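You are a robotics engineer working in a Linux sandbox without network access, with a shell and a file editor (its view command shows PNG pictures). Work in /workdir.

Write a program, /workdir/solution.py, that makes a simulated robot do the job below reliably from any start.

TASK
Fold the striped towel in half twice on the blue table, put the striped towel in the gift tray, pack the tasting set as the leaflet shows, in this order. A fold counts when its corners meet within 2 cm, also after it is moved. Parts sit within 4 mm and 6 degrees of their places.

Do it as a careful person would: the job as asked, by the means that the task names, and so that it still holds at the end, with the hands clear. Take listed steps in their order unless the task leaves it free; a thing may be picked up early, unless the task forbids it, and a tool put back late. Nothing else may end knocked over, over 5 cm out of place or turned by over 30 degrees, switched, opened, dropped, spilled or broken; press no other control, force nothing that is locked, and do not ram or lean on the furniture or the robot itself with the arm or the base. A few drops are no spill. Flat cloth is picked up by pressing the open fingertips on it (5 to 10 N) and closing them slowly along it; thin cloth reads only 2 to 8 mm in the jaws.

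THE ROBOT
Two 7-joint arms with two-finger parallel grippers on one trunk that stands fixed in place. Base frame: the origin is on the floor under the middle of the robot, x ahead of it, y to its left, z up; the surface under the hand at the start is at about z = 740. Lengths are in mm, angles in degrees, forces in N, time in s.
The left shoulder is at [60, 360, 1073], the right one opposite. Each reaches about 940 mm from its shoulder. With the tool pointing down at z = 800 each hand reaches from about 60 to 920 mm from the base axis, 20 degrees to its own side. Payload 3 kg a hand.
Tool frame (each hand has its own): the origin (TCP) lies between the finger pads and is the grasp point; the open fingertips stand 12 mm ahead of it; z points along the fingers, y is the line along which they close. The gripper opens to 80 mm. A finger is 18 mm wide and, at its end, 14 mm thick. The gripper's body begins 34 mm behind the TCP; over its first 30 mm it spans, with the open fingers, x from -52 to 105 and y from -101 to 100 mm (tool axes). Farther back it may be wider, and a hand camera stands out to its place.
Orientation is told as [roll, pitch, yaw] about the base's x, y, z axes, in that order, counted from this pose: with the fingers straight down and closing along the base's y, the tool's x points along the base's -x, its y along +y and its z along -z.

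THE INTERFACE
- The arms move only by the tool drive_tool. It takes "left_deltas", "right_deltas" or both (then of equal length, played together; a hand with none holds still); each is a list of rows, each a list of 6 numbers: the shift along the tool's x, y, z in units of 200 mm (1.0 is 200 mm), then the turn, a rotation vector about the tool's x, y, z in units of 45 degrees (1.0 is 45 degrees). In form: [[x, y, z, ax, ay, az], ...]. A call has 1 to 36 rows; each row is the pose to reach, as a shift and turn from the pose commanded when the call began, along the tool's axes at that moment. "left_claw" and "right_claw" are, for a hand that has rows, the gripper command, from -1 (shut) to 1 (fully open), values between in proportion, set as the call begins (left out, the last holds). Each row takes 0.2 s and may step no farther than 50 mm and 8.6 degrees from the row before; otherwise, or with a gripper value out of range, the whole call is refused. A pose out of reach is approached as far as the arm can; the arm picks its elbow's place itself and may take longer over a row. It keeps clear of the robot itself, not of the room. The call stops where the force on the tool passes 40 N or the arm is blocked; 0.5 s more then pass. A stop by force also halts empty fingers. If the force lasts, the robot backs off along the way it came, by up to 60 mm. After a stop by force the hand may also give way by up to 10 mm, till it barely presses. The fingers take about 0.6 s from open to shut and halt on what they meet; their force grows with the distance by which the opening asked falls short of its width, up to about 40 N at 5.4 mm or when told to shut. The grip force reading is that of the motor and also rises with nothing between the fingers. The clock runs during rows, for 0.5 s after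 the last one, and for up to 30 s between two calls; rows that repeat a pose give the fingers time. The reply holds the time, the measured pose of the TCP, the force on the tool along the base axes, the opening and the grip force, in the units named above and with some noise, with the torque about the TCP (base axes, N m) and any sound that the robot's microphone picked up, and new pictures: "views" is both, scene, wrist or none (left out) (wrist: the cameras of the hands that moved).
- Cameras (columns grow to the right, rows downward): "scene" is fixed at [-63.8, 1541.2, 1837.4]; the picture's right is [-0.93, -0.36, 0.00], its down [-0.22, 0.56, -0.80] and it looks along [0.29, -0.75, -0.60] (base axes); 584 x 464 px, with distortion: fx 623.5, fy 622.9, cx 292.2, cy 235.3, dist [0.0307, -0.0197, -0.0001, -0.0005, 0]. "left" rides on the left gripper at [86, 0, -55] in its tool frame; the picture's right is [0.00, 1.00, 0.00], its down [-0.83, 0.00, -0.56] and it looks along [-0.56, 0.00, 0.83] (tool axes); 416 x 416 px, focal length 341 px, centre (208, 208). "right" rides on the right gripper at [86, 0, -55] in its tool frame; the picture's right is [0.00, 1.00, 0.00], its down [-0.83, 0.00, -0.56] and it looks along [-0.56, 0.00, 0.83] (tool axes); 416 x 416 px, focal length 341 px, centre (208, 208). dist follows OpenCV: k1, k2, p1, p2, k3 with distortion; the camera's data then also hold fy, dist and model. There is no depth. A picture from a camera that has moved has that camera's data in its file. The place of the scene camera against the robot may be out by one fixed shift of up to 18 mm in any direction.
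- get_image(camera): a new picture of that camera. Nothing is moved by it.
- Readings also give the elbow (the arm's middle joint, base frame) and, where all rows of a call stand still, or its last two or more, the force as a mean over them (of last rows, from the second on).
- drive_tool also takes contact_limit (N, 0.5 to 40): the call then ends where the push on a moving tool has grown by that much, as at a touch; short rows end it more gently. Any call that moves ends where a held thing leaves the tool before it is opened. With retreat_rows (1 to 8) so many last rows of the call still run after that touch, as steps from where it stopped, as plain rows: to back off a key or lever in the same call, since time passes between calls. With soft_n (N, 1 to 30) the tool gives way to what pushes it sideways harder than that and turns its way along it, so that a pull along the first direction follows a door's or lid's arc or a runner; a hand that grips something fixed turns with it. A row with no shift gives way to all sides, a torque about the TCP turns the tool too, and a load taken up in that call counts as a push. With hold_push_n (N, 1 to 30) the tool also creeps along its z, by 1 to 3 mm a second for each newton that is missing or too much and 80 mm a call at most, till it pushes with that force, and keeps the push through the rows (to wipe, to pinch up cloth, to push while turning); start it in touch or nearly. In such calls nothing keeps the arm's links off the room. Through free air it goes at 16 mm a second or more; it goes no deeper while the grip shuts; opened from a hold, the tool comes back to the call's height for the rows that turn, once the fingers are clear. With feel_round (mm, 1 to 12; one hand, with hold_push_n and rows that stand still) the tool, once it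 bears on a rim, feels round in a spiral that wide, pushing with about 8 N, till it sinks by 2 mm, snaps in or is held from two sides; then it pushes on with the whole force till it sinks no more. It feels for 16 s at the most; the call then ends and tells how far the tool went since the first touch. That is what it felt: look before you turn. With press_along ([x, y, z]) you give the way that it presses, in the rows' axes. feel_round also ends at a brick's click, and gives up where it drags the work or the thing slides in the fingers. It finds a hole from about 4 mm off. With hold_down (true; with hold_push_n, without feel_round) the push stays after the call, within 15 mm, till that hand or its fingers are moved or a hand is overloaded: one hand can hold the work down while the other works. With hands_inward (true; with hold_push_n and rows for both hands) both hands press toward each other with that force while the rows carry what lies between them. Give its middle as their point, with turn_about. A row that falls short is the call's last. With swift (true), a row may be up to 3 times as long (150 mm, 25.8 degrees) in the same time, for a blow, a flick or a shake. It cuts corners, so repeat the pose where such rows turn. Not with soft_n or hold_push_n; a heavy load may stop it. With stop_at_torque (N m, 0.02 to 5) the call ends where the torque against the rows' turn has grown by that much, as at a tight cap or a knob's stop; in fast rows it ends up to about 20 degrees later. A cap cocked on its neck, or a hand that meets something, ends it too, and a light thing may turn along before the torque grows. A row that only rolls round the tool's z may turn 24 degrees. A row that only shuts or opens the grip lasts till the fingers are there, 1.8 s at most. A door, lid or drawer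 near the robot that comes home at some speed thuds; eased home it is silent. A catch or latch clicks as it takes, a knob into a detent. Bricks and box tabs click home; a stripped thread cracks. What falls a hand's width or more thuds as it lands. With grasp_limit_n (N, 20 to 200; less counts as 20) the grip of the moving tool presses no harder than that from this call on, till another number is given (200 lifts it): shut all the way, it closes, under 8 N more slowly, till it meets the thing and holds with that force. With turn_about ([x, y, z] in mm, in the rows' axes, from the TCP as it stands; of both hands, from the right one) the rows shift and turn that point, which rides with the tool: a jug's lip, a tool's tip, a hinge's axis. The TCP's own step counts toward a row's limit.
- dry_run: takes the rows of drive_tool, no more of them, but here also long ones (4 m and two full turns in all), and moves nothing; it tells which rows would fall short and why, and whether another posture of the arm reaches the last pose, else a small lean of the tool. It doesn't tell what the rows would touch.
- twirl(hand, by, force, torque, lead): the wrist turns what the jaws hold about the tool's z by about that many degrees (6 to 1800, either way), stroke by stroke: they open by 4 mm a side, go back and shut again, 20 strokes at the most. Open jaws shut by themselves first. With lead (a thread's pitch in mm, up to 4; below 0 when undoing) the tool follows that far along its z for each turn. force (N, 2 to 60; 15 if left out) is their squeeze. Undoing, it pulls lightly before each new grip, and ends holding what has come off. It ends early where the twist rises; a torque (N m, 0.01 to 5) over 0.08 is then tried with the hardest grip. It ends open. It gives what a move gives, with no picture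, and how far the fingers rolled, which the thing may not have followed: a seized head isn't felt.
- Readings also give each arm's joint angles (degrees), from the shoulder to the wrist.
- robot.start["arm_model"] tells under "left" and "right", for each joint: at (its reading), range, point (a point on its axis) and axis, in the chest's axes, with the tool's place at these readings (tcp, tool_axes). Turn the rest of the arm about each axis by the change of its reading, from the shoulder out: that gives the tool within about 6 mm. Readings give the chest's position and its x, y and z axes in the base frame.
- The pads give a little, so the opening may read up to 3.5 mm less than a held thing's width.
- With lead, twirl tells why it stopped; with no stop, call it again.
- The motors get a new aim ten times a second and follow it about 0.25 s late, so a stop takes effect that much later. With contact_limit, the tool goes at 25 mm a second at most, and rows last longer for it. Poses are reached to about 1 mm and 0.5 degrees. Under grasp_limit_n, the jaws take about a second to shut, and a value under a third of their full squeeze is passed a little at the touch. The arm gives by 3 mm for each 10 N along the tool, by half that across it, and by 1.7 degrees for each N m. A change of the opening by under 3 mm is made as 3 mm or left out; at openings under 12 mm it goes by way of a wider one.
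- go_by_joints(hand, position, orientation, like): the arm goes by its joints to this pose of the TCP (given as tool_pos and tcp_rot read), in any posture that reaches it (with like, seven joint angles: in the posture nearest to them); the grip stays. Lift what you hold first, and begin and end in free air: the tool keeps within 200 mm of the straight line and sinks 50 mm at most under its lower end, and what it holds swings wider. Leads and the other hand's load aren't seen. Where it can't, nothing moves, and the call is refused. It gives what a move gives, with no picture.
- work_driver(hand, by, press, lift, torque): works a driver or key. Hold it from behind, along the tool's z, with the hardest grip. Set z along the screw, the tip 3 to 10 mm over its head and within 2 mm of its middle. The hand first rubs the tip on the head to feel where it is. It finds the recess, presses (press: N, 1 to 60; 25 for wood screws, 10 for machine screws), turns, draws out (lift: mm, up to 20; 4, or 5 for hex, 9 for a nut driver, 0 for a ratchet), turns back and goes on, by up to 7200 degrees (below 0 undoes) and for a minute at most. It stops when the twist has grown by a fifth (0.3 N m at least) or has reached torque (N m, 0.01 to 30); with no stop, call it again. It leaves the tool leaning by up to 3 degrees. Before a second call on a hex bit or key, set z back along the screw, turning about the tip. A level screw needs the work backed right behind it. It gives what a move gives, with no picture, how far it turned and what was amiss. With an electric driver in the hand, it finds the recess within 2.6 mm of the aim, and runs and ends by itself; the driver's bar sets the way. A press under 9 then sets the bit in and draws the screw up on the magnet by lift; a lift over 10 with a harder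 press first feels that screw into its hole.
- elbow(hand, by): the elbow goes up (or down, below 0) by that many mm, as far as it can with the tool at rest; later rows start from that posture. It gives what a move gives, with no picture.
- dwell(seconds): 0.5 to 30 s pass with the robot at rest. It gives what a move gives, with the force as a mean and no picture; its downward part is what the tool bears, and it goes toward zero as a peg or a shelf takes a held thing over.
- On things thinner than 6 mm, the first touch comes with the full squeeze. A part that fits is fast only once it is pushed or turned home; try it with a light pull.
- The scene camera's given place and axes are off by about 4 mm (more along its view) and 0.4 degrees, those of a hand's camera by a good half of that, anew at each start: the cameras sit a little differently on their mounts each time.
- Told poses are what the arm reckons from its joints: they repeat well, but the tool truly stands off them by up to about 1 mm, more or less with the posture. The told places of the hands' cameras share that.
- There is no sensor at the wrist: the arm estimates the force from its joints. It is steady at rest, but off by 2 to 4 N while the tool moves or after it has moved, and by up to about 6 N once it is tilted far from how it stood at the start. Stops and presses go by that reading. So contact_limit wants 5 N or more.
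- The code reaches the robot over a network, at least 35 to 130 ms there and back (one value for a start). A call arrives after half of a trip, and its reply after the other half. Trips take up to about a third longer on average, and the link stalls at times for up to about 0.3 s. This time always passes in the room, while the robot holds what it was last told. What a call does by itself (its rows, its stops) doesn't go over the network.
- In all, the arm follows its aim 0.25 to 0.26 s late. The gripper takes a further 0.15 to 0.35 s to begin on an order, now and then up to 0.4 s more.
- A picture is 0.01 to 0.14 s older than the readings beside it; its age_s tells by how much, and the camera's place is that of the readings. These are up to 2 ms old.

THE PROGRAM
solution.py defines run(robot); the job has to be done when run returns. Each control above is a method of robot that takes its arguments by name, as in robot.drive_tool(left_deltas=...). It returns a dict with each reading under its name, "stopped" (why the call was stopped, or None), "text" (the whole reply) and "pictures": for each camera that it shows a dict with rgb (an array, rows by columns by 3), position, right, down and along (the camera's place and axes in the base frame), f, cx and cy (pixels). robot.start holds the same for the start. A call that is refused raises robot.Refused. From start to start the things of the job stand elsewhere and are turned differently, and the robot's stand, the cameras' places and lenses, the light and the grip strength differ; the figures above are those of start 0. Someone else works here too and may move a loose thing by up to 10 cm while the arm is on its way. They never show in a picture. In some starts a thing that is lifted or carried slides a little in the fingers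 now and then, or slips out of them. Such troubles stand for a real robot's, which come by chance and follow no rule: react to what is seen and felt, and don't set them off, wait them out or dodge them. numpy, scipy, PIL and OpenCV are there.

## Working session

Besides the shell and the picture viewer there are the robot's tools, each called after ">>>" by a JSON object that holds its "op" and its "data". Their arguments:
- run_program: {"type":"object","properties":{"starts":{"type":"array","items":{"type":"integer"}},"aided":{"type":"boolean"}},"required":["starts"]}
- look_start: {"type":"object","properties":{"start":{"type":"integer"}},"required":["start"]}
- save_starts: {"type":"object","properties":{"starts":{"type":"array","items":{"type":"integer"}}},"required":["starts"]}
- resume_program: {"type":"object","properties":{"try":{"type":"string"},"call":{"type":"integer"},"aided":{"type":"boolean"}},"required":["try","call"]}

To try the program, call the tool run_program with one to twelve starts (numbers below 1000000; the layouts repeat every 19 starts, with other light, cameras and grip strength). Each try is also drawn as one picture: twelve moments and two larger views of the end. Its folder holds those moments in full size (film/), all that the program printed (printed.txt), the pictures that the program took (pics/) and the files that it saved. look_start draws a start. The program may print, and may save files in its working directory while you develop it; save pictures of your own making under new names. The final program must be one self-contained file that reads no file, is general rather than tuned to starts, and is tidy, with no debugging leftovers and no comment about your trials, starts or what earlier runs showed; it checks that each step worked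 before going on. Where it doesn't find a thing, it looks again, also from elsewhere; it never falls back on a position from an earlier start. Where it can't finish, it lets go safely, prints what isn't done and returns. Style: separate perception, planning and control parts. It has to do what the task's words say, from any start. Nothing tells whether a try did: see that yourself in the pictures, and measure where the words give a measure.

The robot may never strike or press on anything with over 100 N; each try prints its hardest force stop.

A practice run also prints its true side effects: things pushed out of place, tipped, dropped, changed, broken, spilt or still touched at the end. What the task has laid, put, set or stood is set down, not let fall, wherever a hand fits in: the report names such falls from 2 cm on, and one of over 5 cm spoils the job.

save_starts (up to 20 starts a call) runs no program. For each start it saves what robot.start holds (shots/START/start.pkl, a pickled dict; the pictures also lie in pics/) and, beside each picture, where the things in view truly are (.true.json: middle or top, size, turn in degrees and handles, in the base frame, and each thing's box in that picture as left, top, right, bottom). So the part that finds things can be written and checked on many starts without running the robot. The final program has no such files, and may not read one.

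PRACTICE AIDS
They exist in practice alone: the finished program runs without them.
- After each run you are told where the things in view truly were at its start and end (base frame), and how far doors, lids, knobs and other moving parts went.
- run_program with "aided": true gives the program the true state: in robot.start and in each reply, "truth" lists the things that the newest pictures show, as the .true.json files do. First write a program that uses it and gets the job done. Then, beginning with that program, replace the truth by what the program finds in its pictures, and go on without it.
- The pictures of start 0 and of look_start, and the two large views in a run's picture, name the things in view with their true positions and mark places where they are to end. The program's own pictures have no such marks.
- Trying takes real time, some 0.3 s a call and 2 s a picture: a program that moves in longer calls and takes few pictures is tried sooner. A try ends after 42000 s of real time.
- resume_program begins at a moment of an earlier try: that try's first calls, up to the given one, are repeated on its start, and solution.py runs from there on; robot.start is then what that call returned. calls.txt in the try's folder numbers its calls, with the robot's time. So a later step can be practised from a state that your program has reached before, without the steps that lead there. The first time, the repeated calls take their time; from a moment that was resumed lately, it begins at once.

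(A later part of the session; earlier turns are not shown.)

```bash
cd /workdir && cat dev/build.sh dev/wrap.py dev/x_drop.py dev/lib.py dev/ed.py dev/cloth.py dev/page.py; ls dev; ls
```

```text
#!/bin/bash
# build.sh [extra files...]  -> solution.py ; "final" builds without logging
cd /workdir
if [ "$1" = final ]; then cat src/[a-z]_*.py > solution.py; else cat src/[a-z]_*.py dev/wrap.py "$@" > solution.py; fi
python3 -m pyflakes solution.py 2>/dev/null | grep -v "redefinition\|imported but" ; python3 -c "import ast;ast.parse(open('/workdir/solution.py').read())" && wc -l solution.py


# ---- development logging
import pickle as _pk, inspect as _in, time as _t, traceback as _tb, builtins as _b
_LOG=open('log.txt','w'); _S=dict(rig=None,shots=[],truth=None,calls=0)
np.set_printoptions(precision=1,suppress=True,linewidth=250,legacy='1.25')
def log(*a):
    r=_S['rig']; _LOG.write('%5.1f #%d '%(r.readings['time'] if r else 0,_S['calls'])+' '.join(str(x) for x in a)+'\n'); _LOG.flush()
def print(*a): log('PRINT',*a); _b.print('t%.0f'%_S['rig'].readings['time'],*a)
def _things():
    t=_S['truth']; return (t['things'] if isinstance(t,dict) else t) or []
def _stack(): return [f.function for f in _in.stack(0)[2:] if f.function not in('w','run','_run','<lambda>','<module>','<dictcomp>','<listcomp>') and not f.function.startswith('_')][:6]
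def _fmt(x):
    if isinstance(x,Part): return '%s %s tilt %.1f sc %.2f'%(x.name,x.foot-Z*TABLE*(x.foot[2]>500),np.degrees(np.arccos(min(1,abs(x.axes[2,2])))),x.score)
    if isinstance(x,Option): return '(%s yaw %.0f pitch %.0f cost %.0f)'%(x.hand,x.yaw,x.pitch,x.cost)
    if isinstance(x,Fit): return '%s sup %.2f'%(x.values,x.support)
    if isinstance(x,dict): return '; '.join(_fmt(v) for v in x.values())
    if isinstance(x,np.ndarray): return str(x.round(1).tolist())
    if isinstance(x,(View,Scene,list,Worker)) or callable(x): return ''
    return str(x)
def _near(p):
    L=[o for o in _things() if 'centre' in o and 'size' in o and o['size'][0]<60]
    if not L: return ''
    o=min(L,key=lambda o:norm(np.array(o['centre'])-centre(p))); return 'TRUE %s d%s tilt %s'%(o['name'],(np.array(o['centre'])-centre(p)).round(1).tolist(),o['tilt'])
def _towel():
    for o in _things():
        if o['name']=='striped towel' and 'own_corners' in o:
            c=np.array(o['own_corners']); return 'TRUE %s pairs %.0f %.0f all %.0f'%(c.astype(int).tolist(),norm(c[0]-c[1]),norm(c[2]-c[3]),max(norm(p-q) for p in c for q in c))
    return ''
def _wrap(owner,name,after=None,before=False):
    f=globals()[name] if owner is None else getattr(owner,name)
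    def w(*a,**k):
        if before: log('>',name,*[t for t in map(_fmt,a) if t])
        t0=_t.process_time(); r=f(*a,**k)
        if after and after(r,*a)!='': log(' ',name,after(r,*a),'(%.1fs)'%(_t.process_time()-t0) if _t.process_time()-t0>1 else '')
        return r
    if owner is None: globals()[name]=w
    else: setattr(owner,name,w)
_play=Rig.play
def _newplay(s,rows,jaws=None,**o):
    r=_play(s,rows,jaws,**o); R=s.readings; _S['calls']+=1
    if R.get('truth') is not None:
        old=[o for o in _things() if 'centre' in o and 'own_corners' not in o]; _S['truth']=R['truth']; new=[o for o in _things() if 'centre' in o and 'own_corners' not in o]
        if [o['name'] for o in old]==[o['name'] for o in new]:
            for a,b in zip(old,new):
                if norm(np.subtract(a['centre'],b['centre']))>8 and all(apart(b['centre'],s.pose(h)[0])>25 or s.gap(h)>56 or s.gap(h)<8 for h in HANDS): log('  MOVED',a['name'],a['centre'],b['centre'],'tilt',b.get('tilt'),[s.pose(h)[0].round() for h in rows],_stack()[:3])
    extra=[l[:170] for l in R['text'].split('\n') if 'short by' in l or 'heard' in l]
    if (r and 'as much as' not in r) or extra: log('  !',(r or '')[:90],extra,[(R[h+'_tool_pos'],[int(a) for a in R[h+'_joint angles']]) for h in rows],_stack()[:4])
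    if any(f in _stack() for f in('fold_again','lay_in_tray')) and not any(f in _stack() for f in('inspect_towel','draw_to_edge','travel','watch')): log('  .',_towel(),[(np.array(R[h+'_tool_pos'])-Z*TABLE).round().tolist() for h in rows])
    for c,p in R['pictures'].items():
        _S['shots'].append(dict({k:v for k,v in p.items() if k!='rgb'},png=cv2.imencode('.png',p['rgb'])[1],tag='/'.join(_stack()[2:5]),cam=c,truth=R.get('truth'),tcp=s.pose(c),gap=s.gap(c),call=_S['calls'],time=R['time'],held=dict((h,tuple(v)) for h,v in _S['w'].held.items()),joints=R[c+'_joint angles']))
    if R['pictures'] and len(_S['shots'])%6==0: _pk.dump(_S['shots'],open('shots.pkl','wb'))
    return r
Rig.play=_newplay
_J=lambda s,h:[int(a) for a in s.readings[h+'_joint angles']]
_st=Rig.straighten
def _newst(s,h): _st(s,h); _S['calls']+=1
Rig.straighten=_newst
_wrap(Rig,'pinch',lambda r,s,h,*a:(h,s.gap(h),_J(s,h)))
_wrap(Rig,'feel',lambda r,s,h,p,*a:'%s z %.1f off %s F %s j35 %s'%(r,s.pose(h)[0][2]-TABLE,_fmt(s.pose(h)[0]-p[0]),s.readings[h+'_wrist_force'],_J(s,h)[2:5:2]))
_wrap(None,'find_cloth',lambda r,*a:r is not None and '%s sides %s %s'%(_fmt(r),np.array(sides(r)),_towel()))
_wrap(None,'find_tray',lambda r,*a:r)
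_wrap(None,'lies_in_tray',lambda r,p,t:'share_in_tray %s %s'%(p is not None and round(t.contains(MAP[p],8).mean(),2),_towel()))
_wrap(None,'blue_begins',lambda r,v,x,a,b,h,*k:'%.1f from %.1f %s'%(r,x,_towel()) if h else '')
_wrap(None,'righting',lambda r,s,p:'%s -> %s land %s'%(_fmt(p),_fmt(r[0]),_fmt(r[1][0])))
_wrap(None,'measure_seat',lambda r,*a:_fmt(r))
_wrap(None,'measure_held',lambda r,v,p:'%s moved %s %s'%(_fmt(r),_fmt((r.foot-p.foot)@v.tool[1]),_near(r)))
_wrap(None,'measure_standing',lambda r,v,p:_fmt(r)+' '+_near(r)) if 0 else None
_wrap(Scene,'find_parts',lambda r,*a:'; '.join('%s %s t%.0f %.2f'%(n,(p.foot-Z*TABLE).round().astype(int),tilt(p),p.score) for n,p in r.items()))
_wrap(Packer,'confirm',lambda r,s,h,p:'%s moved %.1f %s'%(_fmt(r),apart(r.foot,p.foot),_near(r)))
for _n in 'pick set_down insert free_hands stand_up'.split(): _wrap(Packer,_n,before=True)
for _n in 'fold_once fold_again lay_in_tray'.split(): _wrap(Folder,_n,before=True)
_wrap(Packer,'pack',lambda r,s,n:_fmt(s.scene.packed[n])+' '+_near(s.scene.packed[n]) if n in s.scene.packed else '')
_wrap(Worker,'survey',lambda r,s:(s.scene.table,[np.median(c.mounts,0) for c in s.rig.cameras.values()],[len(c.mounts) for c in s.rig.cameras.values()]))
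_init=Worker.__init__
def _newinit(s,robot): _init(s,robot); _S['rig']=s.rig; _S['w']=s
Worker.__init__=_newinit
_run=run
def run(robot):
    try: _run(robot)
    except Exception: log(_tb.format_exc()); raise
    finally: log('END'); _pk.dump(_S['shots'],open('shots.pkl','wb'))
_insert=Packer.insert; _SAB={}
def _sab(s,option):
    rig,hand=s.rig,option.hand; name=s.held[hand].name
    if not _SAB:
        rng=np.random.default_rng(int(abs(rig.robot.start['left_tool_pos'][1])*10)+SEED); _SAB['rng']=rng
        for n in rng.choice(list(SEATS),3,replace=False): _SAB[n]=rng.choice(KINDS_OF_DROP)
    kind=_SAB.pop(name,None); rng=_SAB['rng']
    if kind is None: return _insert(s,option)
    log('SABOTAGE',name,kind); held=s.held[hand]; sc=s.scene
    def at(place,height,rot): return resting(name,place[:2],height,rot@held.axes).foot-rot@held.foot,rot
    if kind=='aim': s.travel(hand,aim_pose(name,sc.tray.hole(SEATS[name].hole),option))
    elif kind=='towel': p=sc.tray.compartment()+rng.uniform(-50,50,2); s.travel(hand,at(p,55,attitude(twisted(hand,p,0),rng.uniform(0,30))))
    elif kind=='rim': p=sc.tray.compartment()+heading(sc.tray.row)[:2]*104*np.sign(heading(sc.tray.row)[1]); s.travel(hand,at(p,44,attitude(twisted(hand,p,0),option.pitch)))
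    else:
        p=free_spot(sc,name,np.array([500,SIDE[hand]*100.]),[hand],room=150,reach=560)[0]
        s.travel(hand,at(p,35 if kind=='side' else 90,attitude(twisted(hand,p,rng.uniform(-40,40)),option.pitch+(60 if 'lid' not in name else 85))))
    rig.stay([hand],3,jaws=75); rig.shift([hand],Z*40); rig.stay([hand],jaws=0)
    raise Trouble('sabotage')
Packer.insert=_sab
SEED=0; KINDS_OF_DROP=['aim','towel','rim','side','side','high']
import sys,glob,re,os; sys.path.insert(0,'/workdir/dev')
from util import truth,layout,get,start
from shots import load,montage,disp
from col import T,allruns
for f in sorted(glob.glob('/workdir/src/[a-z]_*.py')): exec(compile(open(f).read(),f,'exec'))
np.set_printoptions(precision=2,suppress=True,linewidth=200)
import pickle
try: MOUNTS=pickle.load(open('/workdir/tmp/mounts.pkl','rb'))
except Exception: MOUNTS={}
def views(run,s,raw=False):
    L=load(run,s); bal={}; out=[]
    for p in L:
        if p['cam'] not in HANDS: continue
        if p['cam'] not in bal: bal[p['cam']]=table_balance(View(p,p['tcp'],p['gap']))
        v=View(p,p['tcp'],p['gap'],np.zeros(3) if raw else MOUNTS.get((s,p['cam']),np.zeros(3)),bal[p['cam']]); v.tag=p['tag']; v.cam=p['cam']; v.truth=T(p) if p['truth'] else None; out.append(v)
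    return out
def runsof(r): return sorted(int(re.search(r'start(\d+)',f).group(1)) for f in glob.glob(f'/workdir/runs/{r}_start*/shots.pkl'))
def named(t):
    o={}
    for n,k in(('tasting cup','cup'),('cup infuser','infuser'),('cup lid','cup lid')):
        for q in get(t,n): o[k]=q
    for n,k in(('tea caddy','caddy'),('caddy lid','lid')):
        q=get(t,n)
        if len(q)==2: o['green '+k],o['red '+k]=q
    return o
def show(v,marks=(),label='',k=1):
    im=np.clip(v.image[...,::-1]*330,0,255).astype(np.uint8); im=cv2.resize(im,None,fx=k,fy=k)
    for pts,col in marks:
        for u in (np.reshape(pts,(-1,2))+.5)*k:
            if np.all(np.abs(u)<5000): cv2.circle(im,(int(u[0]),int(u[1])),1,col,-1)
    im=im[::-1,::-1].copy(); cv2.putText(im,label,(3,410*k),0,.6*k,(0,255,255),2); return im
def dviews(run,s):
    cams={h:Camera() for h in HANDS}; out=[]
    for p in load(run,s):
        v=cams[p['cam']].view(p,p['tcp'],p['gap']); v.p=p; v.truth=T(p) if p['truth'] else None; out.append(v)
    return out
def truepart(v,c): return min([o for o in v.truth if 'centre' in o and 'size' in o and o['size'][0]<60],key=lambda o:norm(np.array(o['centre'])-c))
def sub(f,a,b):
    f='/workdir/'+f; s=open(f).read(); assert s.count(a)>=1,(f,a); open(f,'w').write(s.replace(a,b))
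def cut(f,a,b,new):
    f='/workdir/'+f; s=open(f).read(); i=s.index(a); j=s.index(b,i) if b else len(s); open(f,'w').write(s[:i]+new+s[j:])
import re,sys,glob,ast,numpy as np
np.set_printoptions(precision=0,suppress=True,linewidth=200,legacy='1.25')
def corners(l):
    m=re.search(r'TRUE (\[\[.*?\]\])',l); return np.array(ast.literal_eval(m.group(1)),float) if m else None
for run in sys.argv[1:]:
  for f in sorted(glob.glob(f'/workdir/runs/{run}_start*/log.txt'),key=lambda f:int(re.search(r'start(\d+)',f).group(1))):
    L=open(f).read().split('\n'); s=re.search(r'start(\d+)',f).group(1)
    i=[k for k,l in enumerate(L) if '> lay_in_tray' in l]; j=[k for k,l in enumerate(L) if 'share_in_tray' in l]
    if not i or not j: continue
    a=corners([l for l in L[:i[0]] if 'find_cloth' in l][-1]); b=corners(L[j[-1]])
    pin=[l for l in L[i[0]:j[-1]] if 'pinch (' in l]; gap=[re.search(r"', ([\d.]+)",p).group(1) for p in pin]
    tray=[l for l in L if 'find_tray' in l][0]; row=float(re.search(r'row=([-\d.]+)',tray).group(1))
    final=(row-127+90+90)%180-90-90; rot=np.radians(final+127); R=np.array([[np.cos(rot),-np.sin(rot)],[np.sin(rot),np.cos(rot)]])
    d=lambda c:max(np.linalg.norm(p-q) for p in c for q in c)
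    if b is None or a is None: continue
    print(run,s,'before',(a-a[2])[[0,1,3],:2].astype(int).tolist(),'all %.0f'%d(a),'| gap',gap,'turn %.0f'%np.degrees(rot),'after',((b-b[2])[[0,1,3],:2]@R).round().astype(int).tolist(),'all %.0f'%d(b))
import re,sys,glob,ast,numpy as np
for run in sys.argv[1:]:
  for f in sorted(glob.glob(f'/workdir/runs/{run}_start*/log.txt'),key=lambda f:int(re.search(r'start(\d+)',f).group(1))):
    t=open(f).read(); s=re.search(r'start(\d+)',f).group(1)
    if '> fold_again' not in t or '> lay_in_tray' not in t: continue
    L=[l for l in t[t.index('> fold_again'):t.index('> lay_in_tray')].split('\n') if '  . TRUE' in l]
    C=[np.array(ast.literal_eval(re.search(r'TRUE (\[\[.*?\]\])',l).group(1))) for l in L]
    H=[ast.literal_eval(l[l.rindex('[['):])[0] for l in L]
    k=[i for i,h in enumerate(H) if h[2]>140 and i>2][0]; f0=C[0][2,0]
    print(run,s,'far2-3',C[0][2,0]-C[0][3,0],'near0-1',C[0][0,0]-C[0][1,0],'hand',[int(h[0]-f0) for h in H[k:-2]],'slide',[int(c[2,0]-f0) for c in C[k-1:-1]],'c0-hand held',int(C[-4][0,0]-H[-4][0]),'laid',int(C[-1][0,0]-H[-4][0]),int(C[-1][1,0]-H[-4][0]),'| end',(C[-1][:,0]-C[-1][2,0]).tolist(),(C[-1][:,1]-C[-1][2,1]).tolist())
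base0.py
base1.py
build.sh
c1.py
c2.py
c3.py
c4.py
c5.py
c6.py
c7.py
cloth.py
col.py
e1.py
e10.py
e11.py
e12.py
e13.py
e14.py
e15.py
e16.py
e2.py
e3.py
e4.py
e5.py
e6.py
e7.py
e8.py
e9.py
ed.py
keys.py
keys_gen.py
lib.py
logs.sh
map.py
mont.py
p1.py
page.py
rect.py
shots.py
sum20.py
t1.py
t10.py
t11.py
t12.py
t13.py
t14.py
t15.py
t16.py
t2.py
t3.py
t4.py
t5.py
t6.py
t7.py
t8.py
t9.py
util.py
wrap.py
x_cloth.py
x_drop.py
x_hand.py
x_snag.py
x_survey.py
x_txt.py
__pycache__
dev
pics
runs
shots
solution.py
src
start0
tmp
```

```bash
cd /workdir && grep -n "def relocation" -A 22 src/h_plan.py
```

```text
217:def relocation(scene, name, hands=(), least_y=-np.inf):
218-    """How to take an upright part, and where to stand it so that some hands reach it."""
219-    part, plans = scene.loose[name], []
220-    for hand in HANDS:
221-        option = table_option(scene, hand, part)
222-        spot, lack = free_spot(scene, name, part.foot, {hand, *hands}, least_y)
223-        plans.append((option.cost + lack, option, spot))
224-    return min(plans, key=lambda plan: plan[0])[1:]
225-
226-
227-def righting(scene, part):
228-    """How to take a fallen part, and the pose in which to let it go again.
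229-
230-    Where there is room, the hand leans far over to take it and far back to put it down, which turns it
231-    toward upright. Else the part is only laid where there is such room, pointing away from the arm.
232-    """
233-    pointing = bearing(part.axes[:, 2])
234-    yaws = np.arange(0, 360, 15) if tilt(part) > 170 else pointing + np.array([0, 180])
235-    plain = min(rated_grip(scene, part, hand, yaw, pitch) for hand in HANDS for yaw in yaws for pitch in LEANS)
236-    leaning = [rated_grip(scene, part, hand, yaw, LEAN_OVER) for hand in HANDS for yaw in yaws
237-               if abs(wrap(yaw - twisted(hand, part.foot, 0))) < 65 and (tilt(part) > 170 or yaw == pointing)]
238-    grip = min((option for option in leaning if option.cost < FEASIBLE), default=plain)
239-    spot = free_spot(scene, part.name, part.foot, [grip.hand], room=165, reach=590)[0]
```

View /workdir/start0/pics/000_scene.png

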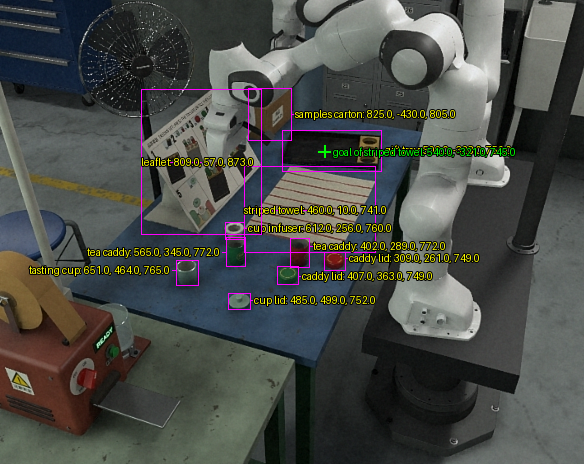

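```bash
cd /workdir && dev/build.sh
```

```text
1783 solution.py
```

>>> {"op": "run_program", "data": {"starts": [137,134,142,135,136,138,139,140], "aided": true}}

```text
start 137: the program ran to its end; ended at 657 s after 393 calls; force stops 0; side effects: none; picture: runs/032_start137/film.png
truly, at the start (base frame, mm): striped towel middle [505.0, -68.0, 741.0], its own corners [[346.0, 121.0, 741.0], [368.0, -273.0, 742.0], [664.0, -257.0, 741.0], [643.0, 136.0, 744.0]], 100% lying open; blue table top [690.0, -90.0, 740.0], turned -90.0 degrees; gift tray top [621.0, -470.0, 745.0], turned 68.0 degrees; gift tray middle [590.0, -457.0, 752.0], turned 68.0 degrees; tea caddy middle [648.0, 158.0, 772.0], turned -125.0 degrees; tea caddy middle [740.0, 321.0, 772.0], turned 109.0 degrees; tasting cup middle [838.0, 192.0, 765.0], turned 115.0 degrees; cup infuser middle [656.0, 290.0, 760.0], turned -70.0 degrees; cup lid middle [568.0, 438.0, 752.0], turned -112.0 degrees; caddy lid middle [508.0, 283.0, 749.0], turned -110.0 degrees; caddy lid middle [521.0, 174.0, 749.0], turned -105.0 degrees
truly, at the end (base frame, mm): striped towel middle [619.0, -470.0, 749.0], its own corners [[571.0, -360.0, 751.0], [563.0, -375.0, 758.0], [561.0, -361.0, 746.0], [558.0, -368.0, 748.0]], 26% lying open; blue table top [690.0, -90.0, 740.0], turned -90.0 degrees; gift tray top [622.0, -470.0, 745.0], turned 68.0 degrees; gift tray middle [590.0, -457.0, 752.0], turned 68.0 degrees; tea caddy middle [449.0, -470.0, 777.0], turned -115.0 degrees; tea caddy middle [500.0, -348.0, 777.0], turned 89.0 degrees; tasting cup middle [474.0, -410.0, 770.0], turned 127.0 degrees; cup infuser middle [473.0, -410.0, 781.0], turned -86.0 degrees; cup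 lid middle [474.0, -409.0, 807.0], turned -146.0 degrees; caddy lid middle [449.0, -470.0, 803.0], turned -128.0 degrees; caddy lid middle [500.0, -348.0, 803.0], turned -143.0 degrees
t225 Trying again: stopped in row 6 (right hand): the held thing left the tool.
t425 Trying again: the green lid does not go in.

start 134: the program ran to its end; ended at 666 s after 343 calls; force stops 0; side effects: none; picture: runs/032_start134/film.png
truly, at the start (base frame, mm): striped towel middle [460.0, -140.0, 741.0], its own corners [[311.0, 56.0, 741.0], [313.0, -338.0, 742.0], [610.0, -337.0, 741.0], [608.0, 58.0, 741.0]], 98% lying open; blue table top [590.0, -140.0, 740.0], turned -90.0 degrees; gift tray top [569.0, -482.0, 745.0], turned 96.0 degrees; gift tray middle [535.0, -485.0, 752.0], turned 96.0 degrees; tea caddy middle [594.0, 139.0, 772.0], turned -131.0 degrees; tea caddy middle [678.0, 169.0, 772.0], turned 79.0 degrees; tasting cup middle [502.0, 146.0, 765.0], turned 145.0 degrees; cup infuser middle [336.0, 120.0, 760.0], turned 87.0 degrees; cup lid middle [479.0, 307.0, 752.0], turned 155.0 degrees; caddy lid middle [410.0, 215.0, 749.0], turned -90.0 degrees; caddy lid middle [417.0, 137.0, 749.0], turned -88.0 degrees; leaflet middle [814.0, -119.0, 873.0], turned -91.0 degrees
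truly, at the end (base frame, mm): striped towel middle [570.0, -471.0, 753.0], its own corners [[495.0, -393.0, 765.0], [497.0, -398.0, 762.0], [503.0, -381.0, 785.0], [503.0, -382.0, 787.0]], 27% lying open; blue table top [590.0, -140.0, 740.0], turned -90.0 degrees; gift tray top [569.0, -482.0, 745.0], turned 96.0 degrees; gift tray middle [536.0, -485.0, 752.0], turned 96.0 degrees; tea caddy middle [417.0, -563.0, 777.0], turned -106.0 degrees; tea caddy middle [405.0, -430.0, 777.0], turned -75.0 degrees; tasting cup middle [410.0, -498.0, 770.0], turned 2.0 degrees; cup infuser middle [409.0, -498.0, 781.0], turned -41.0 degrees; cup lid middle [409.0, -499.0, 807.0], turned -20.0 degrees; caddy lid middle [417.0, -563.0, 803.0], turned -77.0 degrees; caddy lid middle [405.0, -430.0, 803.0], turned -84.0 degrees
truly, parts that move: gummed tape dispenser power switch turns from 0 (shut) to 70 (open) degrees: 70 at the start, 70 to 70 on the way, 70 at the end

start 142: the program ran to its end; ended at 601 s after 317 calls; force stops 0; side effects: none; picture: runs/032_start142/film.png
truly, at the start (base frame, mm): striped towel middle [510.0, 10.0, 741.0], its own corners [[361.0, 206.0, 741.0], [363.0, -188.0, 742.0], [660.0, -187.0, 741.0], [658.0, 208.0, 741.0]], 98% lying open; blue table top [640.0, 10.0, 740.0], turned -90.0 degrees; gift tray top [538.0, -367.0, 745.0], turned -87.0 degrees; gift tray middle [572.0, -365.0, 752.0], turned -87.0 degrees; tea caddy middle [561.0, 301.0, 772.0], turned 159.0 degrees; tea caddy middle [667.0, 430.0, 772.0], turned 61.0 degrees; tasting cup middle [654.0, 307.0, 765.0], turned 111.0 degrees; cup infuser middle [372.0, 396.0, 760.0], turned 171.0 degrees; cup lid middle [535.0, 427.0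, 752.0], turned 172.0 degrees; caddy lid middle [449.0, 398.0, 749.0], turned -87.0 degrees; caddy lid middle [423.0, 310.0, 749.0], turned -94.0 degrees; leaflet middle [813.0, 10.0, 873.0], turned -100.0 degrees
truly, at the end (base frame, mm): striped towel middle [533.0, -370.0, 749.0], its own corners [[436.0, -299.0, 749.0], [435.0, -308.0, 753.0], [434.0, -300.0, 746.0], [435.0, -299.0, 747.0]], 26% lying open; blue table top [640.0, 10.0, 740.0], turned -90.0 degrees; gift tray top [539.0, -367.0, 745.0], turned -87.0 degrees; gift tray middle [573.0, -365.0, 752.0], turned -87.0 degrees; tea caddy middle [694.0, -291.0, 777.0], turned 22.0 degrees; tea caddy middle [701.0, -422.0, 777.0], turned -22.0 degrees; tasting cup middle [699.0, -358.0, 770.0], turned 159.0 degrees; cup infuser middle [699.0, -358.0, 781.0], turned -176.0 degrees; cup lid middle [700.0, -358.0, 807.0], turned -164.0 degrees; caddy lid middle [694.0, -291.0, 803.0], turned -98.0 degrees; caddy lid middle [701.0, -422.0, 803.0], turned -18.0 degrees
truly, parts that move: gummed tape dispenser feed button slides from 0 (shut) to 4 (open) mm: -0 at the start, -0 to -0 on the way, -0 at the end
t240 Trying again: stopped in row 9 (right hand): the held thing left the tool.
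t432 Trying again: stopped in row 15 (right hand): the held thing left the tool.

start 135: the program ran to its end; ended at 490 s after 217 calls; force stops 0; side effects: none; picture: runs/032_start135/film.png
truly, at the start (base frame, mm): striped towel middle [543.0, 77.0, 741.0], its own corners [[394.0, 273.0, 741.0], [397.0, -121.0, 742.0], [693.0, -119.0, 741.0], [690.0, 275.0, 741.0]], 98% lying open; gift tray top [589.0, -308.0, 745.0], turned 82.0 degrees; gift tray middle [555.0, -304.0, 752.0], turned 82.0 degrees; tea caddy middle [617.0, 555.0, 772.0], turned 28.0 degrees; tea caddy middle [761.0, 228.0, 772.0], turned 46.0 degrees; tasting cup middle [635.0, 384.0, 765.0], turned 33.0 degrees; cup infuser middle [739.0, 389.0, 760.0], turned -13.0 degrees; cup lid middle [530.0, 530.0, 752.0], turned -148.0 degrees; caddy lid middle [540.0, 430.0, 749.0], turned -70.0 degrees; caddy lid middle [517.0, 330.0, 749.0], turned -98.0 degrees; samples carton middle [925.0, -380.0, 805.0], turned -93.0 degrees; leaflet middle [921.0, 46.0, 873.0], turned -89.0 degrees
truly, at the end (base frame, mm): striped towel middle [588.0, -312.0, 749.0], its own corners [[505.0, -222.0, 749.0], [503.0, -230.0, 752.0], [510.0, -223.0, 746.0], [509.0, -223.0, 748.0]], 26% lying open; blue table top [690.0, 60.0, 740.0], turned -90.0 degrees; gift tray top [590.0, -310.0, 745.0], turned 83.0 degrees; gift tray middle [556.0, -306.0, 752.0], turned 83.0 degrees; tea caddy middle [423.0, -357.0, 777.0], turned 135.0 degrees; tea caddy middle [440.0, -224.0, 777.0], turned -51.0 degrees; tasting cup middle [431.0, -290.0, 770.0], turned -50.0 degrees; cup infuser middle [431.0, -290.0, 781.0], turned -95.0 degrees; cup lid middle [431.0, -290.0, 807.0], turned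 112.0 degrees; caddy lid middle [423.0, -357.0, 803.0], turned 49.0 degrees; caddy lid middle [440.0, -224.0, 803.0], turned -171.0 degrees
truly, parts that move: gummed tape dispenser feed button slides from 0 (shut) to 4 (open) mm: -0 at the start, -0 to -0 on the way, -0 at the end
t480 Stopped: a pose is out of reach. Not done: check the result.

start 136: the program ran to its end; ended at 631 s after 332 calls; force stops 0; side effects: none; picture: runs/032_start136/film.png
truly, at the start (base frame, mm): striped towel middle [510.0, -90.0, 741.0], its own corners [[361.0, 106.0, 741.0], [363.0, -288.0, 742.0], [660.0, -287.0, 741.0], [658.0, 108.0, 741.0]], 98% lying open; blue table top [640.0, -90.0, 740.0], turned -90.0 degrees; gift tray top [531.0, -505.0, 745.0], turned -107.0 degrees; gift tray middle [563.0, -515.0, 752.0], turned -107.0 degrees; tea caddy middle [681.0, 223.0, 772.0], turned 96.0 degrees; tea caddy middle [605.0, 367.0, 772.0], turned 143.0 degrees; tasting cup middle [552.0, 183.0, 765.0], turned 32.0 degrees; cup infuser middle [382.0, 297.0, 760.0], turned 85.0 degrees; cup lid middle [706.0, 382.0, 752.0], turned 126.0 degrees; caddy lid middle [506.0, 289.0, 749.0], turned -94.0 degrees; caddy lid middle [466.0, 153.0, 749.0], turned -107.0 degrees
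truly, at the end (base frame, mm): striped towel middle [535.0, -505.0, 753.0], its own corners [[496.0, -401.0, 755.0], [496.0, -411.0, 758.0], [507.0, -392.0, 773.0], [508.0, -392.0, 777.0]], 27% lying open; gift tray top [531.0, -505.0, 745.0], turned -107.0 degrees; gift tray middle [564.0, -515.0, 752.0], turned -107.0 degrees; tea caddy middle [705.0, -490.0, 777.0], turned 30.0 degrees; tea caddy middle [665.0, -615.0, 777.0], turned 158.0 degrees; tasting cup middle [684.0, -553.0, 770.0], turned 57.0 degrees; cup infuser middle [685.0, -553.0, 781.0], turned 76.0 degrees; cup lid middle [685.0, -552.0, 807.0], turned 161.0 degrees; caddy lid middle [705.0, -490.0, 803.0], turned -164.0 degrees; caddy lid middle [665.0, -615.0, 803.0], turned 62.0 degrees; gummed tape dispenser feed button middle [638.0, 755.0, 885.0], slid to -0.0 (shut 0.0, open 4.0)
truly, parts that move: gummed tape dispenser feed button slides from 0 (shut) to 4 (open) mm: -0 at the start, -0 to -0 on the way, -0 at the end
t271 Trying again: stopped in row 12 (right hand): the held thing left the tool.

start 138: the program ran to its end; ended at 603 s after 268 calls; force stops 0; side effects: none; picture: runs/032_start138/film.png
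truly, at the start (base frame, mm): striped towel middle [474.0, 38.0, 741.0], its own corners [[324.0, 233.0, 741.0], [329.0, -161.0, 742.0], [625.0, -158.0, 741.0], [620.0, 237.0, 741.0]], 100% lying open; blue table top [590.0, 10.0, 740.0], turned -90.0 degrees; gift tray top [464.0, -413.0, 745.0], turned 13.0 degrees; gift tray middle [456.0, -379.0, 752.0], turned 13.0 degrees; tea caddy middle [704.0, 325.0, 772.0], turned 44.0 degrees; tea caddy middle [341.0, 479.0, 772.0], turned 10.0 degrees; tasting cup middle [553.0, 326.0, 765.0], turned -46.0 degrees; cup infuser middle [634.0, 477.0, 760.0], turned -109.0 degrees; cup lid middle [517.0, 471.0, 752.0], turned 14.0 degrees; caddy lid middle [438.0, 369.0, 749.0], turned -83.0 degrees; caddy lid middle [405.0, 253.0, 749.0], turned -80.0 degrees; leaflet middle [773.0, -5.0, 873.0], turned -89.0 degrees; samples carton middle [825.0, -430.0, 805.0], turned -93.0 degrees
truly, at the end (base frame, mm): striped towel middle [470.0, -413.0, 749.0], its own corners [[530.0, -308.0, 749.0], [519.0, -310.0, 754.0], [527.0, -308.0, 746.0], [529.0, -308.0, 747.0]], 26% lying open; gift tray top [464.0, -413.0, 745.0], turned 13.0 degrees; gift tray middle [457.0, -380.0, 752.0], turned 13.0 degrees; tea caddy middle [365.0, -271.0, 777.0], turned -88.0 degrees; tea caddy middle [494.0, -243.0, 777.0], turned -89.0 degrees; tasting cup middle [430.0, -256.0, 770.0], turned 169.0 degrees; cup infuser middle [430.0, -255.0, 781.0], turned 89.0 degrees; cup lid middle [430.0, -255.0, 807.0], turned -148.0 degrees; caddy lid middle [365.0, -271.0, 803.0], turned 131.0 degrees; caddy lid middle [494.0, -243.0, 803.0], turned 154.0 degrees
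truly, parts that move: gummed tape dispenser feed button slides from 0 (shut) to 4 (open) mm: -0 at the start, -0 to -0 on the way, -0 at the end; gummed tape dispenser power switch turns from 0 (shut) to 70 (open) degrees: 70 at the start, 70 to 70 on the way, 70 at the end
t268 Trying again: stopped in row 5 (right hand): the held thing left the tool.

start 139: the program ran to its end; ended at 325 s after 154 calls; force stops 0; side effects: none; picture: runs/032_start139/film.png
truly, at the start (base frame, mm): striped towel middle [550.0, -78.0, 741.0], its own corners [[409.0, 124.0, 741.0], [396.0, -270.0, 742.0], [692.0, -281.0, 741.0], [706.0, 114.0, 741.0]], 99% lying open; blue table top [690.0, -90.0, 740.0], turned -90.0 degrees; gift tray top [614.0, -442.0, 745.0], turned 175.0 degrees; gift tray middle [611.0, -476.0, 752.0], turned 175.0 degrees; tea caddy middle [688.0, 319.0, 772.0], turned 148.0 degrees; tea caddy middle [731.0, 169.0, 772.0], turned 85.0 degrees; tasting cup middle [617.0, 225.0, 765.0], turned 20.0 degrees; cup infuser middle [557.0, 390.0, 760.0], turned -173.0 degrees; cup lid middle [779.0, 264.0, 752.0], turned -161.0 degrees; caddy lid middle [514.0, 283.0, 749.0], turned -107.0 degrees; caddy lid middle [525.0, 195.0, 749.0], turned -95.0 degrees; leaflet middle [891.0, -85.0, 873.0], turned -94.0 degrees; samples carton middle [925.0, -530.0, 805.0], turned -93.0 degrees
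truly, at the end (base frame, mm): striped towel middle [608.0, -436.0, 748.0], its own corners [[689.0, -347.0, 751.0], [680.0, -348.0, 753.0], [687.0, -345.0, 746.0], [689.0, -345.0, 748.0]], 26% lying open; blue table top [690.0, -90.0, 740.0], turned -90.0 degrees; gift tray top [614.0, -442.0, 745.0], turned 175.0 degrees; gift tray middle [611.0, -476.0, 752.0], turned 175.0 degrees; tea caddy middle [666.0, -607.0, 777.0], turned 65.0 degrees; tea caddy middle [599.0, -469.0, 781.0], turned 68.0 degrees; tasting cup middle [617.0, 225.0, 765.0], turned 20.0 degrees; cup infuser middle [557.0, 390.0, 760.0], turned -173.0 degrees; cup lid middle [779.0, 264.0, 752.0], turned -161.0 degrees; caddy lid middle [514.0, 283.0, 749.0], turned -107.0 degrees; caddy lid middle [525.0, 195.0, 749.0], turned -95.0 degrees
t243 Trying again: stopped in row 20 (right hand): the held thing left the tool.
t316 Stopped: the red caddy was not found. Not done: pack the tasting set, check the result.

start 140: the program ran to its end; ended at 519 s after 220 calls; force stops 0; side effects: none; picture: runs/032_start140/film.png
truly, at the start (base frame, mm): striped towel middle [510.0, -40.0, 741.0], its own corners [[361.0, 156.0, 741.0], [363.0, -238.0, 742.0], [660.0, -237.0, 741.0], [658.0, 158.0, 741.0]], 98% lying open; blue table top [640.0, -40.0, 740.0], turned -90.0 degrees; gift tray top [487.0, -448.0, 745.0], turned -3.0 degrees; gift tray middle [489.0, -414.0, 752.0], turned -3.0 degrees; tea caddy middle [756.0, 239.0, 772.0], turned 131.0 degrees; tea caddy middle [406.0, 446.0, 772.0], turned 97.0 degrees; tasting cup middle [369.0, 287.0, 765.0], turned -177.0 degrees; cup infuser middle [614.0, 254.0, 760.0], turned 91.0 degrees; cup lid middle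 [839.0, 297.0, 752.0], turned -2.0 degrees; caddy lid middle [505.0, 350.0, 749.0], turned -94.0 degrees; caddy lid middle [455.0, 198.0, 749.0], turned -71.0 degrees; leaflet middle [857.0, -82.0, 873.0], turned -86.0 degrees
truly, at the end (base frame, mm): striped towel middle [484.0, -446.0, 749.0], its own corners [[566.0, -355.0, 749.0], [550.0, -359.0, 754.0], [562.0, -352.0, 746.0], [564.0, -352.0, 748.0]], 26% lying open; blue table top [640.0, -40.0, 740.0], turned -90.0 degrees; gift tray top [488.0, -449.0, 745.0], turned -3.0 degrees; gift tray middle [490.0, -415.0, 752.0], turned -3.0 degrees; tea caddy middle [432.0, -285.0, 777.0], turned 165.0 degrees; tea caddy middle [564.0, -295.0, 777.0], turned -117.0 degrees; tasting cup middle [497.0, -289.0, 770.0], turned 41.0 degrees; cup infuser middle [497.0, -289.0, 781.0], turned -52.0 degrees; cup lid middle [496.0, -289.0, 807.0], turned -154.0 degrees; caddy lid middle [432.0, -285.0, 803.0], turned -74.0 degrees; caddy lid middle [564.0, -295.0, 803.0], turned 109.0 degrees
truly, parts that move: gummed tape dispenser feed button slides from 0 (shut) to 4 (open) mm: -0 at the start, -0 to -0 on the way, -0 at the end
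```

```bash
cd /workdir && python3 dev/cloth.py 032; python3 dev/page.py 032; for s in 134 136; do echo == $s; awk '/> lay_in_tray/,/share_in_tray/' runs/032_start$s/log.txt | cut -c1-260; done
```

```text
032 134 before [[-22, 4], [-32, 3], [1, 2]] all 34 | gap ['2.8'] turn 96 after [[-11, 9], [-16, 8], [-1, 0]] all 30
032 135 before [[3, 8], [-4, 9], [0, 4]] all 12 | gap ['4.3'] turn 82 after [[0, 5], [-9, 5], [0, 0]] all 12
032 136 before [[-25, 6], [-35, 5], [1, 2]] all 37 | gap ['2.5'] turn 73 after [[-12, 8], [-21, 5], [0, -1]] all 29
032 137 before [[6, -7], [-11, -5], [-8, 1]] all 18 | gap ['3.7'] turn 68 after [[5, -9], [-12, -7], [-8, 0]] all 19
032 138 before [[1, 5], [-9, 7], [0, 3]] all 14 | gap ['4.0'] turn 13 after [[3, -1], [-8, 0], [2, 0]] all 12
032 139 before [[1, 1], [-4, 2], [0, 3]] all 10 | gap ['3.5'] turn -5 after [[2, -2], [-7, -5], [2, 0]] all 11
032 140 before [[2, 1], [-8, 3], [-1, 3]] all 13 | gap ['4.1'] turn -3 after [[4, -3], [-12, -8], [2, 0]] all 17
032 142 before [[1, 4], [-7, 5], [0, 3]] all 12 | gap ['4.6'] turn 93 after [[1, -2], [-8, -1], [1, -1]] all 11
032 134 far2-3 0 near0-1 -2 hand [-130, -32, -32, -6, -6] slide [0, 21, 28, 28, 38, 38, 38] c0-hand held 1 laid 22 12 | end [-22, -32, 0, 1] [4, 3, 0, 2]
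032 135 far2-3 1 near0-1 -3 hand [-131, -32, -32, -10, -9] slide [0, 2, 2, 2, 1, 1, 1] c0-hand held 0 laid 14 7 | end [3, -4, 0, 0] [8, 9, 0, 4]
032 136 far2-3 0 near0-1 -2 hand [-127, -29, -30, -4, -4] slide [1, 27, 33, 33, 44, 44, 44] c0-hand held 1 laid 23 13 | end [-25, -35, 0, 1] [6, 5, 0, 2]
032 137 far2-3 7 near0-1 -6 hand [-132, -32, -32, -12, -12] slide [0, 0, 0, 0, 2, 2, 2] c0-hand held 2 laid 20 3 | end [6, -11, 0, -8] [-7, -5, 0, 1]
032 138 far2-3 1 near0-1 -3 hand [-129, -30, -30, -6, -6] slide [0, 7, 7, 7, 10, 9, 9] c0-hand held 1 laid 16 6 | end [1, -9, 0, 0] [5, 7, 0, 3]
032 139 far2-3 0 near0-1 -2 hand [-129, -30, -30, -5, -5] slide [0, 7, 7, 7, 14, 14, 14] c0-hand held 2 laid 20 15 | end [1, -4, 0, 0] [1, 2, 0, 3]
032 140 far2-3 1 near0-1 -3 hand [-129, -33, -33, -10, -10] slide [0, 2, 2, 2, 5, 5, 5] c0-hand held 1 laid 17 7 | end [2, -8, 0, -1] [1, 3, 0, 3]
032 142 far2-3 -1 near0-1 -2 hand [-127, -30, -30, -5, -4] slide [1, 7, 7, 7, 10, 10, 10] c0-hand held 1 laid 16 8 | end [1, -7, 0, 0] [4, 5, 0, 3]
== 134
208.5 #107 > lay_in_tray
218.2 #111   . TRUE [[538, 53, 746], [528, 52, 753], [560, 49, 741], [561, 51, 743]] pairs 12 3 all 34 [[364.0, -84.0, 20.0]]
219.8 #112   . TRUE [[538, 53, 746], [528, 53, 754], [560, 49, 741], [561, 51, 743]] pairs 13 3 all 35 [[364.0, -84.0, 14.0]]
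221.8 #113   . TRUE [[533, 47, 744], [522, 47, 754], [556, 38, 741], [556, 40, 743]] pairs 15 3 all 37 [[365.0, -84.0, 14.0]]
221.8 #113   pinch ('right', 2.8, [41, 22, 0, 151, 0, 5, -10]) 
229.7 #114   . TRUE [[481, -358, 778], [483, -369, 783], [492, -338, 741], [492, -338, 743]] pairs 12 2 all 53 [[593.0, -517.0, 62.0]]
231.1 #115   . TRUE [[495, -393, 766], [497, -398, 763], [503, -380, 785], [503, -381, 787]] pairs 6 2 all 30 [[649.0, -532.0, 30.0]]
232.0 #116   . TRUE [[495, -393, 766], [497, -398, 763], [503, -380, 785], [503, -381, 787]] pairs 6 2 all 30 [[648.0, -531.0, 30.0]]
233.2 #117   . TRUE [[494, -393, 765], [497, -398, 762], [503, -380, 785], [503, -381, 787]] pairs 7 2 all 31 [[648.0, -531.0, 30.0]]
234.5 #118   . TRUE [[494, -393, 765], [497, -398, 762], [503, -381, 785], [503, -382, 787]] pairs 7 2 all 30 [[649.0, -532.0, 149.0]]
240.8 #120   find_tray Tray(middle=array([ 410.5, -498. ]), row=95.84328831329414) 
240.8 #120   lies_in_tray share_in_tray 0.99 TRUE [[494, -393, 765], [497, -398, 762], [503, -381, 785], [503, -382, 787]] pairs 7 2 all 30 
== 136
143.6 #71 > lay_in_tray
152.8 #75   . TRUE [[590, 53, 749], [580, 52, 753], [615, 47, 741], [616, 49, 743]] pairs 11 3 all 37 [[415.0, -80.0, 20.0]]
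154.4 #76   . TRUE [[590, 53, 749], [580, 52, 753], [615, 47, 741], [616, 49, 743]] pairs 11 3 all 37 [[415.0, -80.0, 14.0]]
157.1 #77   . TRUE [[585, 44, 746], [575, 44, 754], [610, 33, 741], [610, 35, 743]] pairs 13 3 all 39 [[416.0, -80.0, 14.0]]
157.1 #77   pinch ('right', 2.5, [20, 26, 12, 142, -28, 12, 6]) 
164.9 #78   . TRUE [[495, -401, 756], [495, -411, 758], [508, -391, 774], [509, -392, 777]] pairs 10 3 all 30 [[589.0, -587.0, 24.0]]
165.8 #79   . TRUE [[495, -401, 756], [495, -411, 758], [508, -391, 774], [509, -392, 777]] pairs 10 3 all 30 [[588.0, -587.0, 24.0]]
167.0 #80   . TRUE [[495, -401, 755], [495, -410, 758], [507, -391, 773], [507, -392, 777]] pairs 9 4 all 29 [[588.0, -587.0, 24.0]]
168.2 #81   . TRUE [[495, -401, 755], [495, -411, 758], [507, -391, 773], [507, -392, 777]] pairs 10 4 all 29 [[588.0, -586.0, 144.0]]
179.2 #85   find_tray Tray(middle=array([ 682.2, -552.1]), row=253.13832574836488) 
179.2 #85   lies_in_tray share_in_tray 1.0 TRUE [[495, -401, 755], [495, -411, 758], [507, -391, 773], [507, -392, 777]] pairs 10 4 all 29 
```

```bash
cd /workdir && echo == 139; grep -n "" runs/032_start139/log.txt | tail -n 32 | cut -c1-330; echo == 135; tail -n 8 runs/032_start135/log.txt | cut -c1-500; echo == 137; grep -B24 -A3 "does not go in" runs/032_start137/log.txt | cut -c1-220
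```

```text
== 139
54:169.2 #83   feel True z 49.8 off [0.5, -0.3, 4.7] F [-1.4, 0.2, 1.1] j35 [14, -16] 
55:171.3 #85 > pick green caddy (right yaw 61 pitch 0 cost 0)
56:180.8 #88   confirm green caddy [600.  114.1   0. ] tilt 0.0 sc 0.94 moved 0.8 TRUE tea caddy d[-0.0, -0.1, 0.0] tilt 0 
57:182.8 #90   confirm green caddy [600.  113.8   0. ] tilt 0.0 sc 0.78 moved 0.3 TRUE tea caddy d[-0.0, 0.2, 0.0] tilt 0 
58:185.6 #92   feel False z 50.4 off [0.3, -0.5, 0.4] F [0.2, 0.7, -0.2] j35 [17, -18] 
59:187.1 #93 > insert (right yaw -2 pitch 0 cost 0)
60:193.2 #95   measure_held green caddy [ 701.8 -607.3   82.4] tilt 0.5 sc 0.97 moved [-0.6, -0.4, -0.0] TRUE tea caddy d[-0.7, 0.0, -0.4] tilt 0 
61:193.2 #95   measure_seat [ 666.4 -607.3] sup 1.00 
62:198.5 #98   feel True z 55.6 off [0.3, 0.1, 4.1] F [-0.1, -0.4, 1.2] j35 [0, 0] 
63:202.5 #102   pack green caddy [ 666.9 -607.1    5. ] tilt 0.0 sc 0.78 TRUE tea caddy d[-0.9, 0.1, 0.0] tilt 0 (1.3s)
64:202.5 #102 > pick red caddy (left yaw -18 pitch 0 cost 0)
65:207.2 #104   confirm red caddy [780.2 383.5   0. ] tilt 0.0 sc 0.86 moved 1.3 TRUE tea caddy d[-0.2, 0.5, 0.0] tilt 0 
66:209.0 #106   confirm red caddy [779.5 383.7   0. ] tilt 0.0 sc 0.89 moved 0.7 TRUE tea caddy d[0.5, 0.3, 0.0] tilt 0 
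67:211.9 #108   feel False z 50.1 off [0.2, -0.2, 0.1] F [-0.8, 0.3, 0.7] j35 [6, -7] 
68:213.6 #109 > set_down left [600.0, 114.0, 740.0]
69:217.5 #111   measure_held red caddy [600.  114.   23.1] tilt 0.3 sc 0.95 moved [0.1, 0.5, 0.2] TRUE tea caddy d[-0.2, -1.1, -0.1] tilt 0 
70:220.4 #112   feel True z 50.1 off [2.0, 0.3, 4.9] F [-0.7, 0.5, 0.3] j35 [13, -15] 
71:222.7 #114 > pick red caddy (right yaw 61 pitch 0 cost 0)
72:232.2 #117   confirm red caddy [600.5 114.1   0. ] tilt 0.0 sc 0.88 moved 1.4 TRUE tea caddy d[-0.5, -0.1, 0.0] tilt 0 
73:234.0 #119   confirm red caddy [600.4 113.8   0. ] tilt 0.0 sc 0.85 moved 0.3 TRUE tea caddy d[-0.4, 0.2, 0.0] tilt 0 
74:236.8 #121   feel False z 50.5 off [-0.6, -0.6, 0.5] F [-0.9, -1.5, 1.1] j35 [17, -19] 
75:238.5 #122 > insert (right yaw -6 pitch 0 cost 0)
76:243.2 #123   ! stopped in row 20 (right hand): the held thing left the tool; the commanded pose is now th [] [([576.2, -515.7, 842.8], [-17, 20, 0, 129, -1, 30, -17])] ['move', 'travel', 'insert', 'pack']
77:243.2 #123 PRINT Trying again: stopped in row 20 (right hand): the held thing left the tool.
78:243.2 #123 > free_hands
79:243.2 #123 > set_down right [582.0, -192.0, 740.0]
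80:266.8 #135   find_parts infuser [560 390   0] t0 0.78; cup [617 225   0] t0 0.76; cup lid [776 262   0] t0 0.76; green lid [514 284   0] t0 0.74; red lid [524 195   0] t0 0.72 (3.0s)
81:278.5 #139   find_parts infuser [556 392   0] t0 0.82; cup lid [780 265   0] t0 0.81; cup [616 225   0] t0 0.73 (2.0s)
82:293.5 #144   find_parts red lid [526 195   0] t0 0.75; cup [618 226   0] t0 0.73; cup lid [778 264   0] t0 0.63 (3.0s)
83:315.6 #152 PRINT Stopped: the red caddy was not found. Not done: pack the tasting set, check the result.
84:315.6 #152 > free_hands
85:325.1 #154 END
== 135
468.9 #205   measure_held cup lid [ 427.3 -326.7  124.3] tilt 0.8 sc 0.47 moved [-0.6, -0.2, -0.6] TRUE cup lid d[-0.2, -0.5, -0.8] tilt 0 
468.9 #205   measure_seat [ 430.4 -290.4] sup 0.91 
473.6 #208   feel True z 78.2 off [0.0, 0.3, 4.4] F [-0.3, 1.2, 1.6] j35 [16, -17] 
477.9 #212   pack cup lid [ 430.2 -291.    54. ] tilt 0.0 sc 0.81 TRUE cup lid d[0.8, 1.0, 0.5] tilt 0 (1.1s)
479.9 #213   !  ['right hand out of reach, approached as far as the arm can: row 7 (row 7: the arm would meet the other arm; short by 8.0 mm and 1.0 degrees)'] [([398.9, -474.7, 1053.8], [1, -34, -19, 153, -12, 61, 10])] ['move', 'go', 'rest', 'travel']
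479.9 #213 PRINT Stopped: a pose is out of reach. Not done: check the result.
479.9 #213 > free_hands
489.7 #217 END
== 137
369.8 #207   feel True z 15.3 off [0.2, -0.4, 4.7] F [-0.5, -0.3, 1.0] j35 [3, -5] 
371.8 #209 > pick green lid (right yaw 66 pitch 0 cost 0)
380.1 #212   confirm green lid [514.2 116.1   0. ] tilt 0.0 sc 0.90 moved 4.8 TRUE caddy lid d[-0.2, -0.1, 0.0] tilt 0 
381.8 #214   confirm green lid [514.1 115.9   0. ] tilt 0.0 sc 0.94 moved 0.2 TRUE caddy lid d[-0.1, 0.1, 0.0] tilt 0 
384.2 #216   feel False z 14.7 off [-0.7, -0.5, -0.3] F [0.6, -0.5, 1.2] j35 [18, -23] 
385.9 #217 > insert (right yaw 64 pitch 0 cost 1)
390.8 #219   measure_held green lid [ 464.9 -437.3  131.9] tilt 0.3 sc 0.75 moved [-0.4, -0.4, 0.3] TRUE caddy lid d[-0.9, 0.3, 0.1] tilt 0 
390.8 #219   measure_seat [ 448.7 -469.9] sup 0.76 
395.0 #222   feel True z 81.0 off [0.8, -0.4, 16.4] F [0.7, 0.5, -0.1] j35 [13, -8] 
397.1 #224   measure_held green lid [ 465.3 -436.3  132.4] tilt 0.5 sc 0.70 moved [-0.6, 0.2, -1.2] TRUE caddy lid d[-0.4, -0.7, 0.6] tilt 0 
397.1 #224   measure_seat [ 449.1 -469.9] sup 0.81 
401.1 #227   feel True z 81.0 off [0.3, 0.5, 17.6] F [-1.3, 1.0, 0.1] j35 [13, -7] 
403.2 #229   measure_held green lid [ 465.5 -437.   132.5] tilt 0.1 sc 0.72 moved [0.3, -0.2, 0.0] TRUE caddy lid d[-0.5, -0.0, 0.5] tilt 0 
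403.2 #229   measure_seat [ 449.3 -470. ] sup 0.72 
407.0 #232   feel True z 84.5 off [0.3, -0.3, 21.1] F [-0.3, 0.6, 1.1] j35 [14, -6] 
409.1 #234   measure_held green lid [ 464.9 -438.6  130.8] tilt 0.4 sc 0.75 moved [1.1, -0.2, 2.4] TRUE caddy lid d[0.0, 0.5, 0.2] tilt 0 
409.1 #234   measure_seat [ 449.6 -470.1] sup 0.82 
413.1 #237   feel True z 84.5 off [0.0, -0.9, 18.7] F [0.6, 0.5, 1.3] j35 [13, -5] 
415.2 #239   measure_held green lid [ 466.  -436.3  130.2] tilt 0.3 sc 0.77 moved [-0.9, 0.3, 0.0] TRUE caddy lid d[-1.0, 0.3, 0.8] tilt 0 
415.2 #239   measure_seat [ 449.7 -470. ] sup 0.71 
419.1 #242   feel True z 84.4 off [-0.6, -0.5, 18.6] F [0.4, -0.2, 0.8] j35 [13, -5] 
421.2 #244   measure_held green lid [ 466.2 -436.5  129.8] tilt 0.1 sc 0.78 moved [-0.0, -0.2, 0.3] TRUE caddy lid d[-0.2, -0.5, 0.2] tilt 0 
421.2 #244   measure_seat [ 449.6 -470. ] sup 0.78 
425.2 #247   feel True z 84.0 off [-0.4, 0.2, 17.9] F [0.3, -0.1, 0.0] j35 [12, -6] 
425.2 #247 PRINT Trying again: the green lid does not go in.
425.2 #247 > free_hands
425.2 #247 > set_down right [420.0, -624.0, 740.0]
430.9 #249   measure_held green lid [ 423.1 -624.7   21.2] tilt 0.2 sc 0.84 moved [-0.6, 0.6, -0.3] TRUE caddy lid d[-0.1, -0.3, -0.2] tilt 0 
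```

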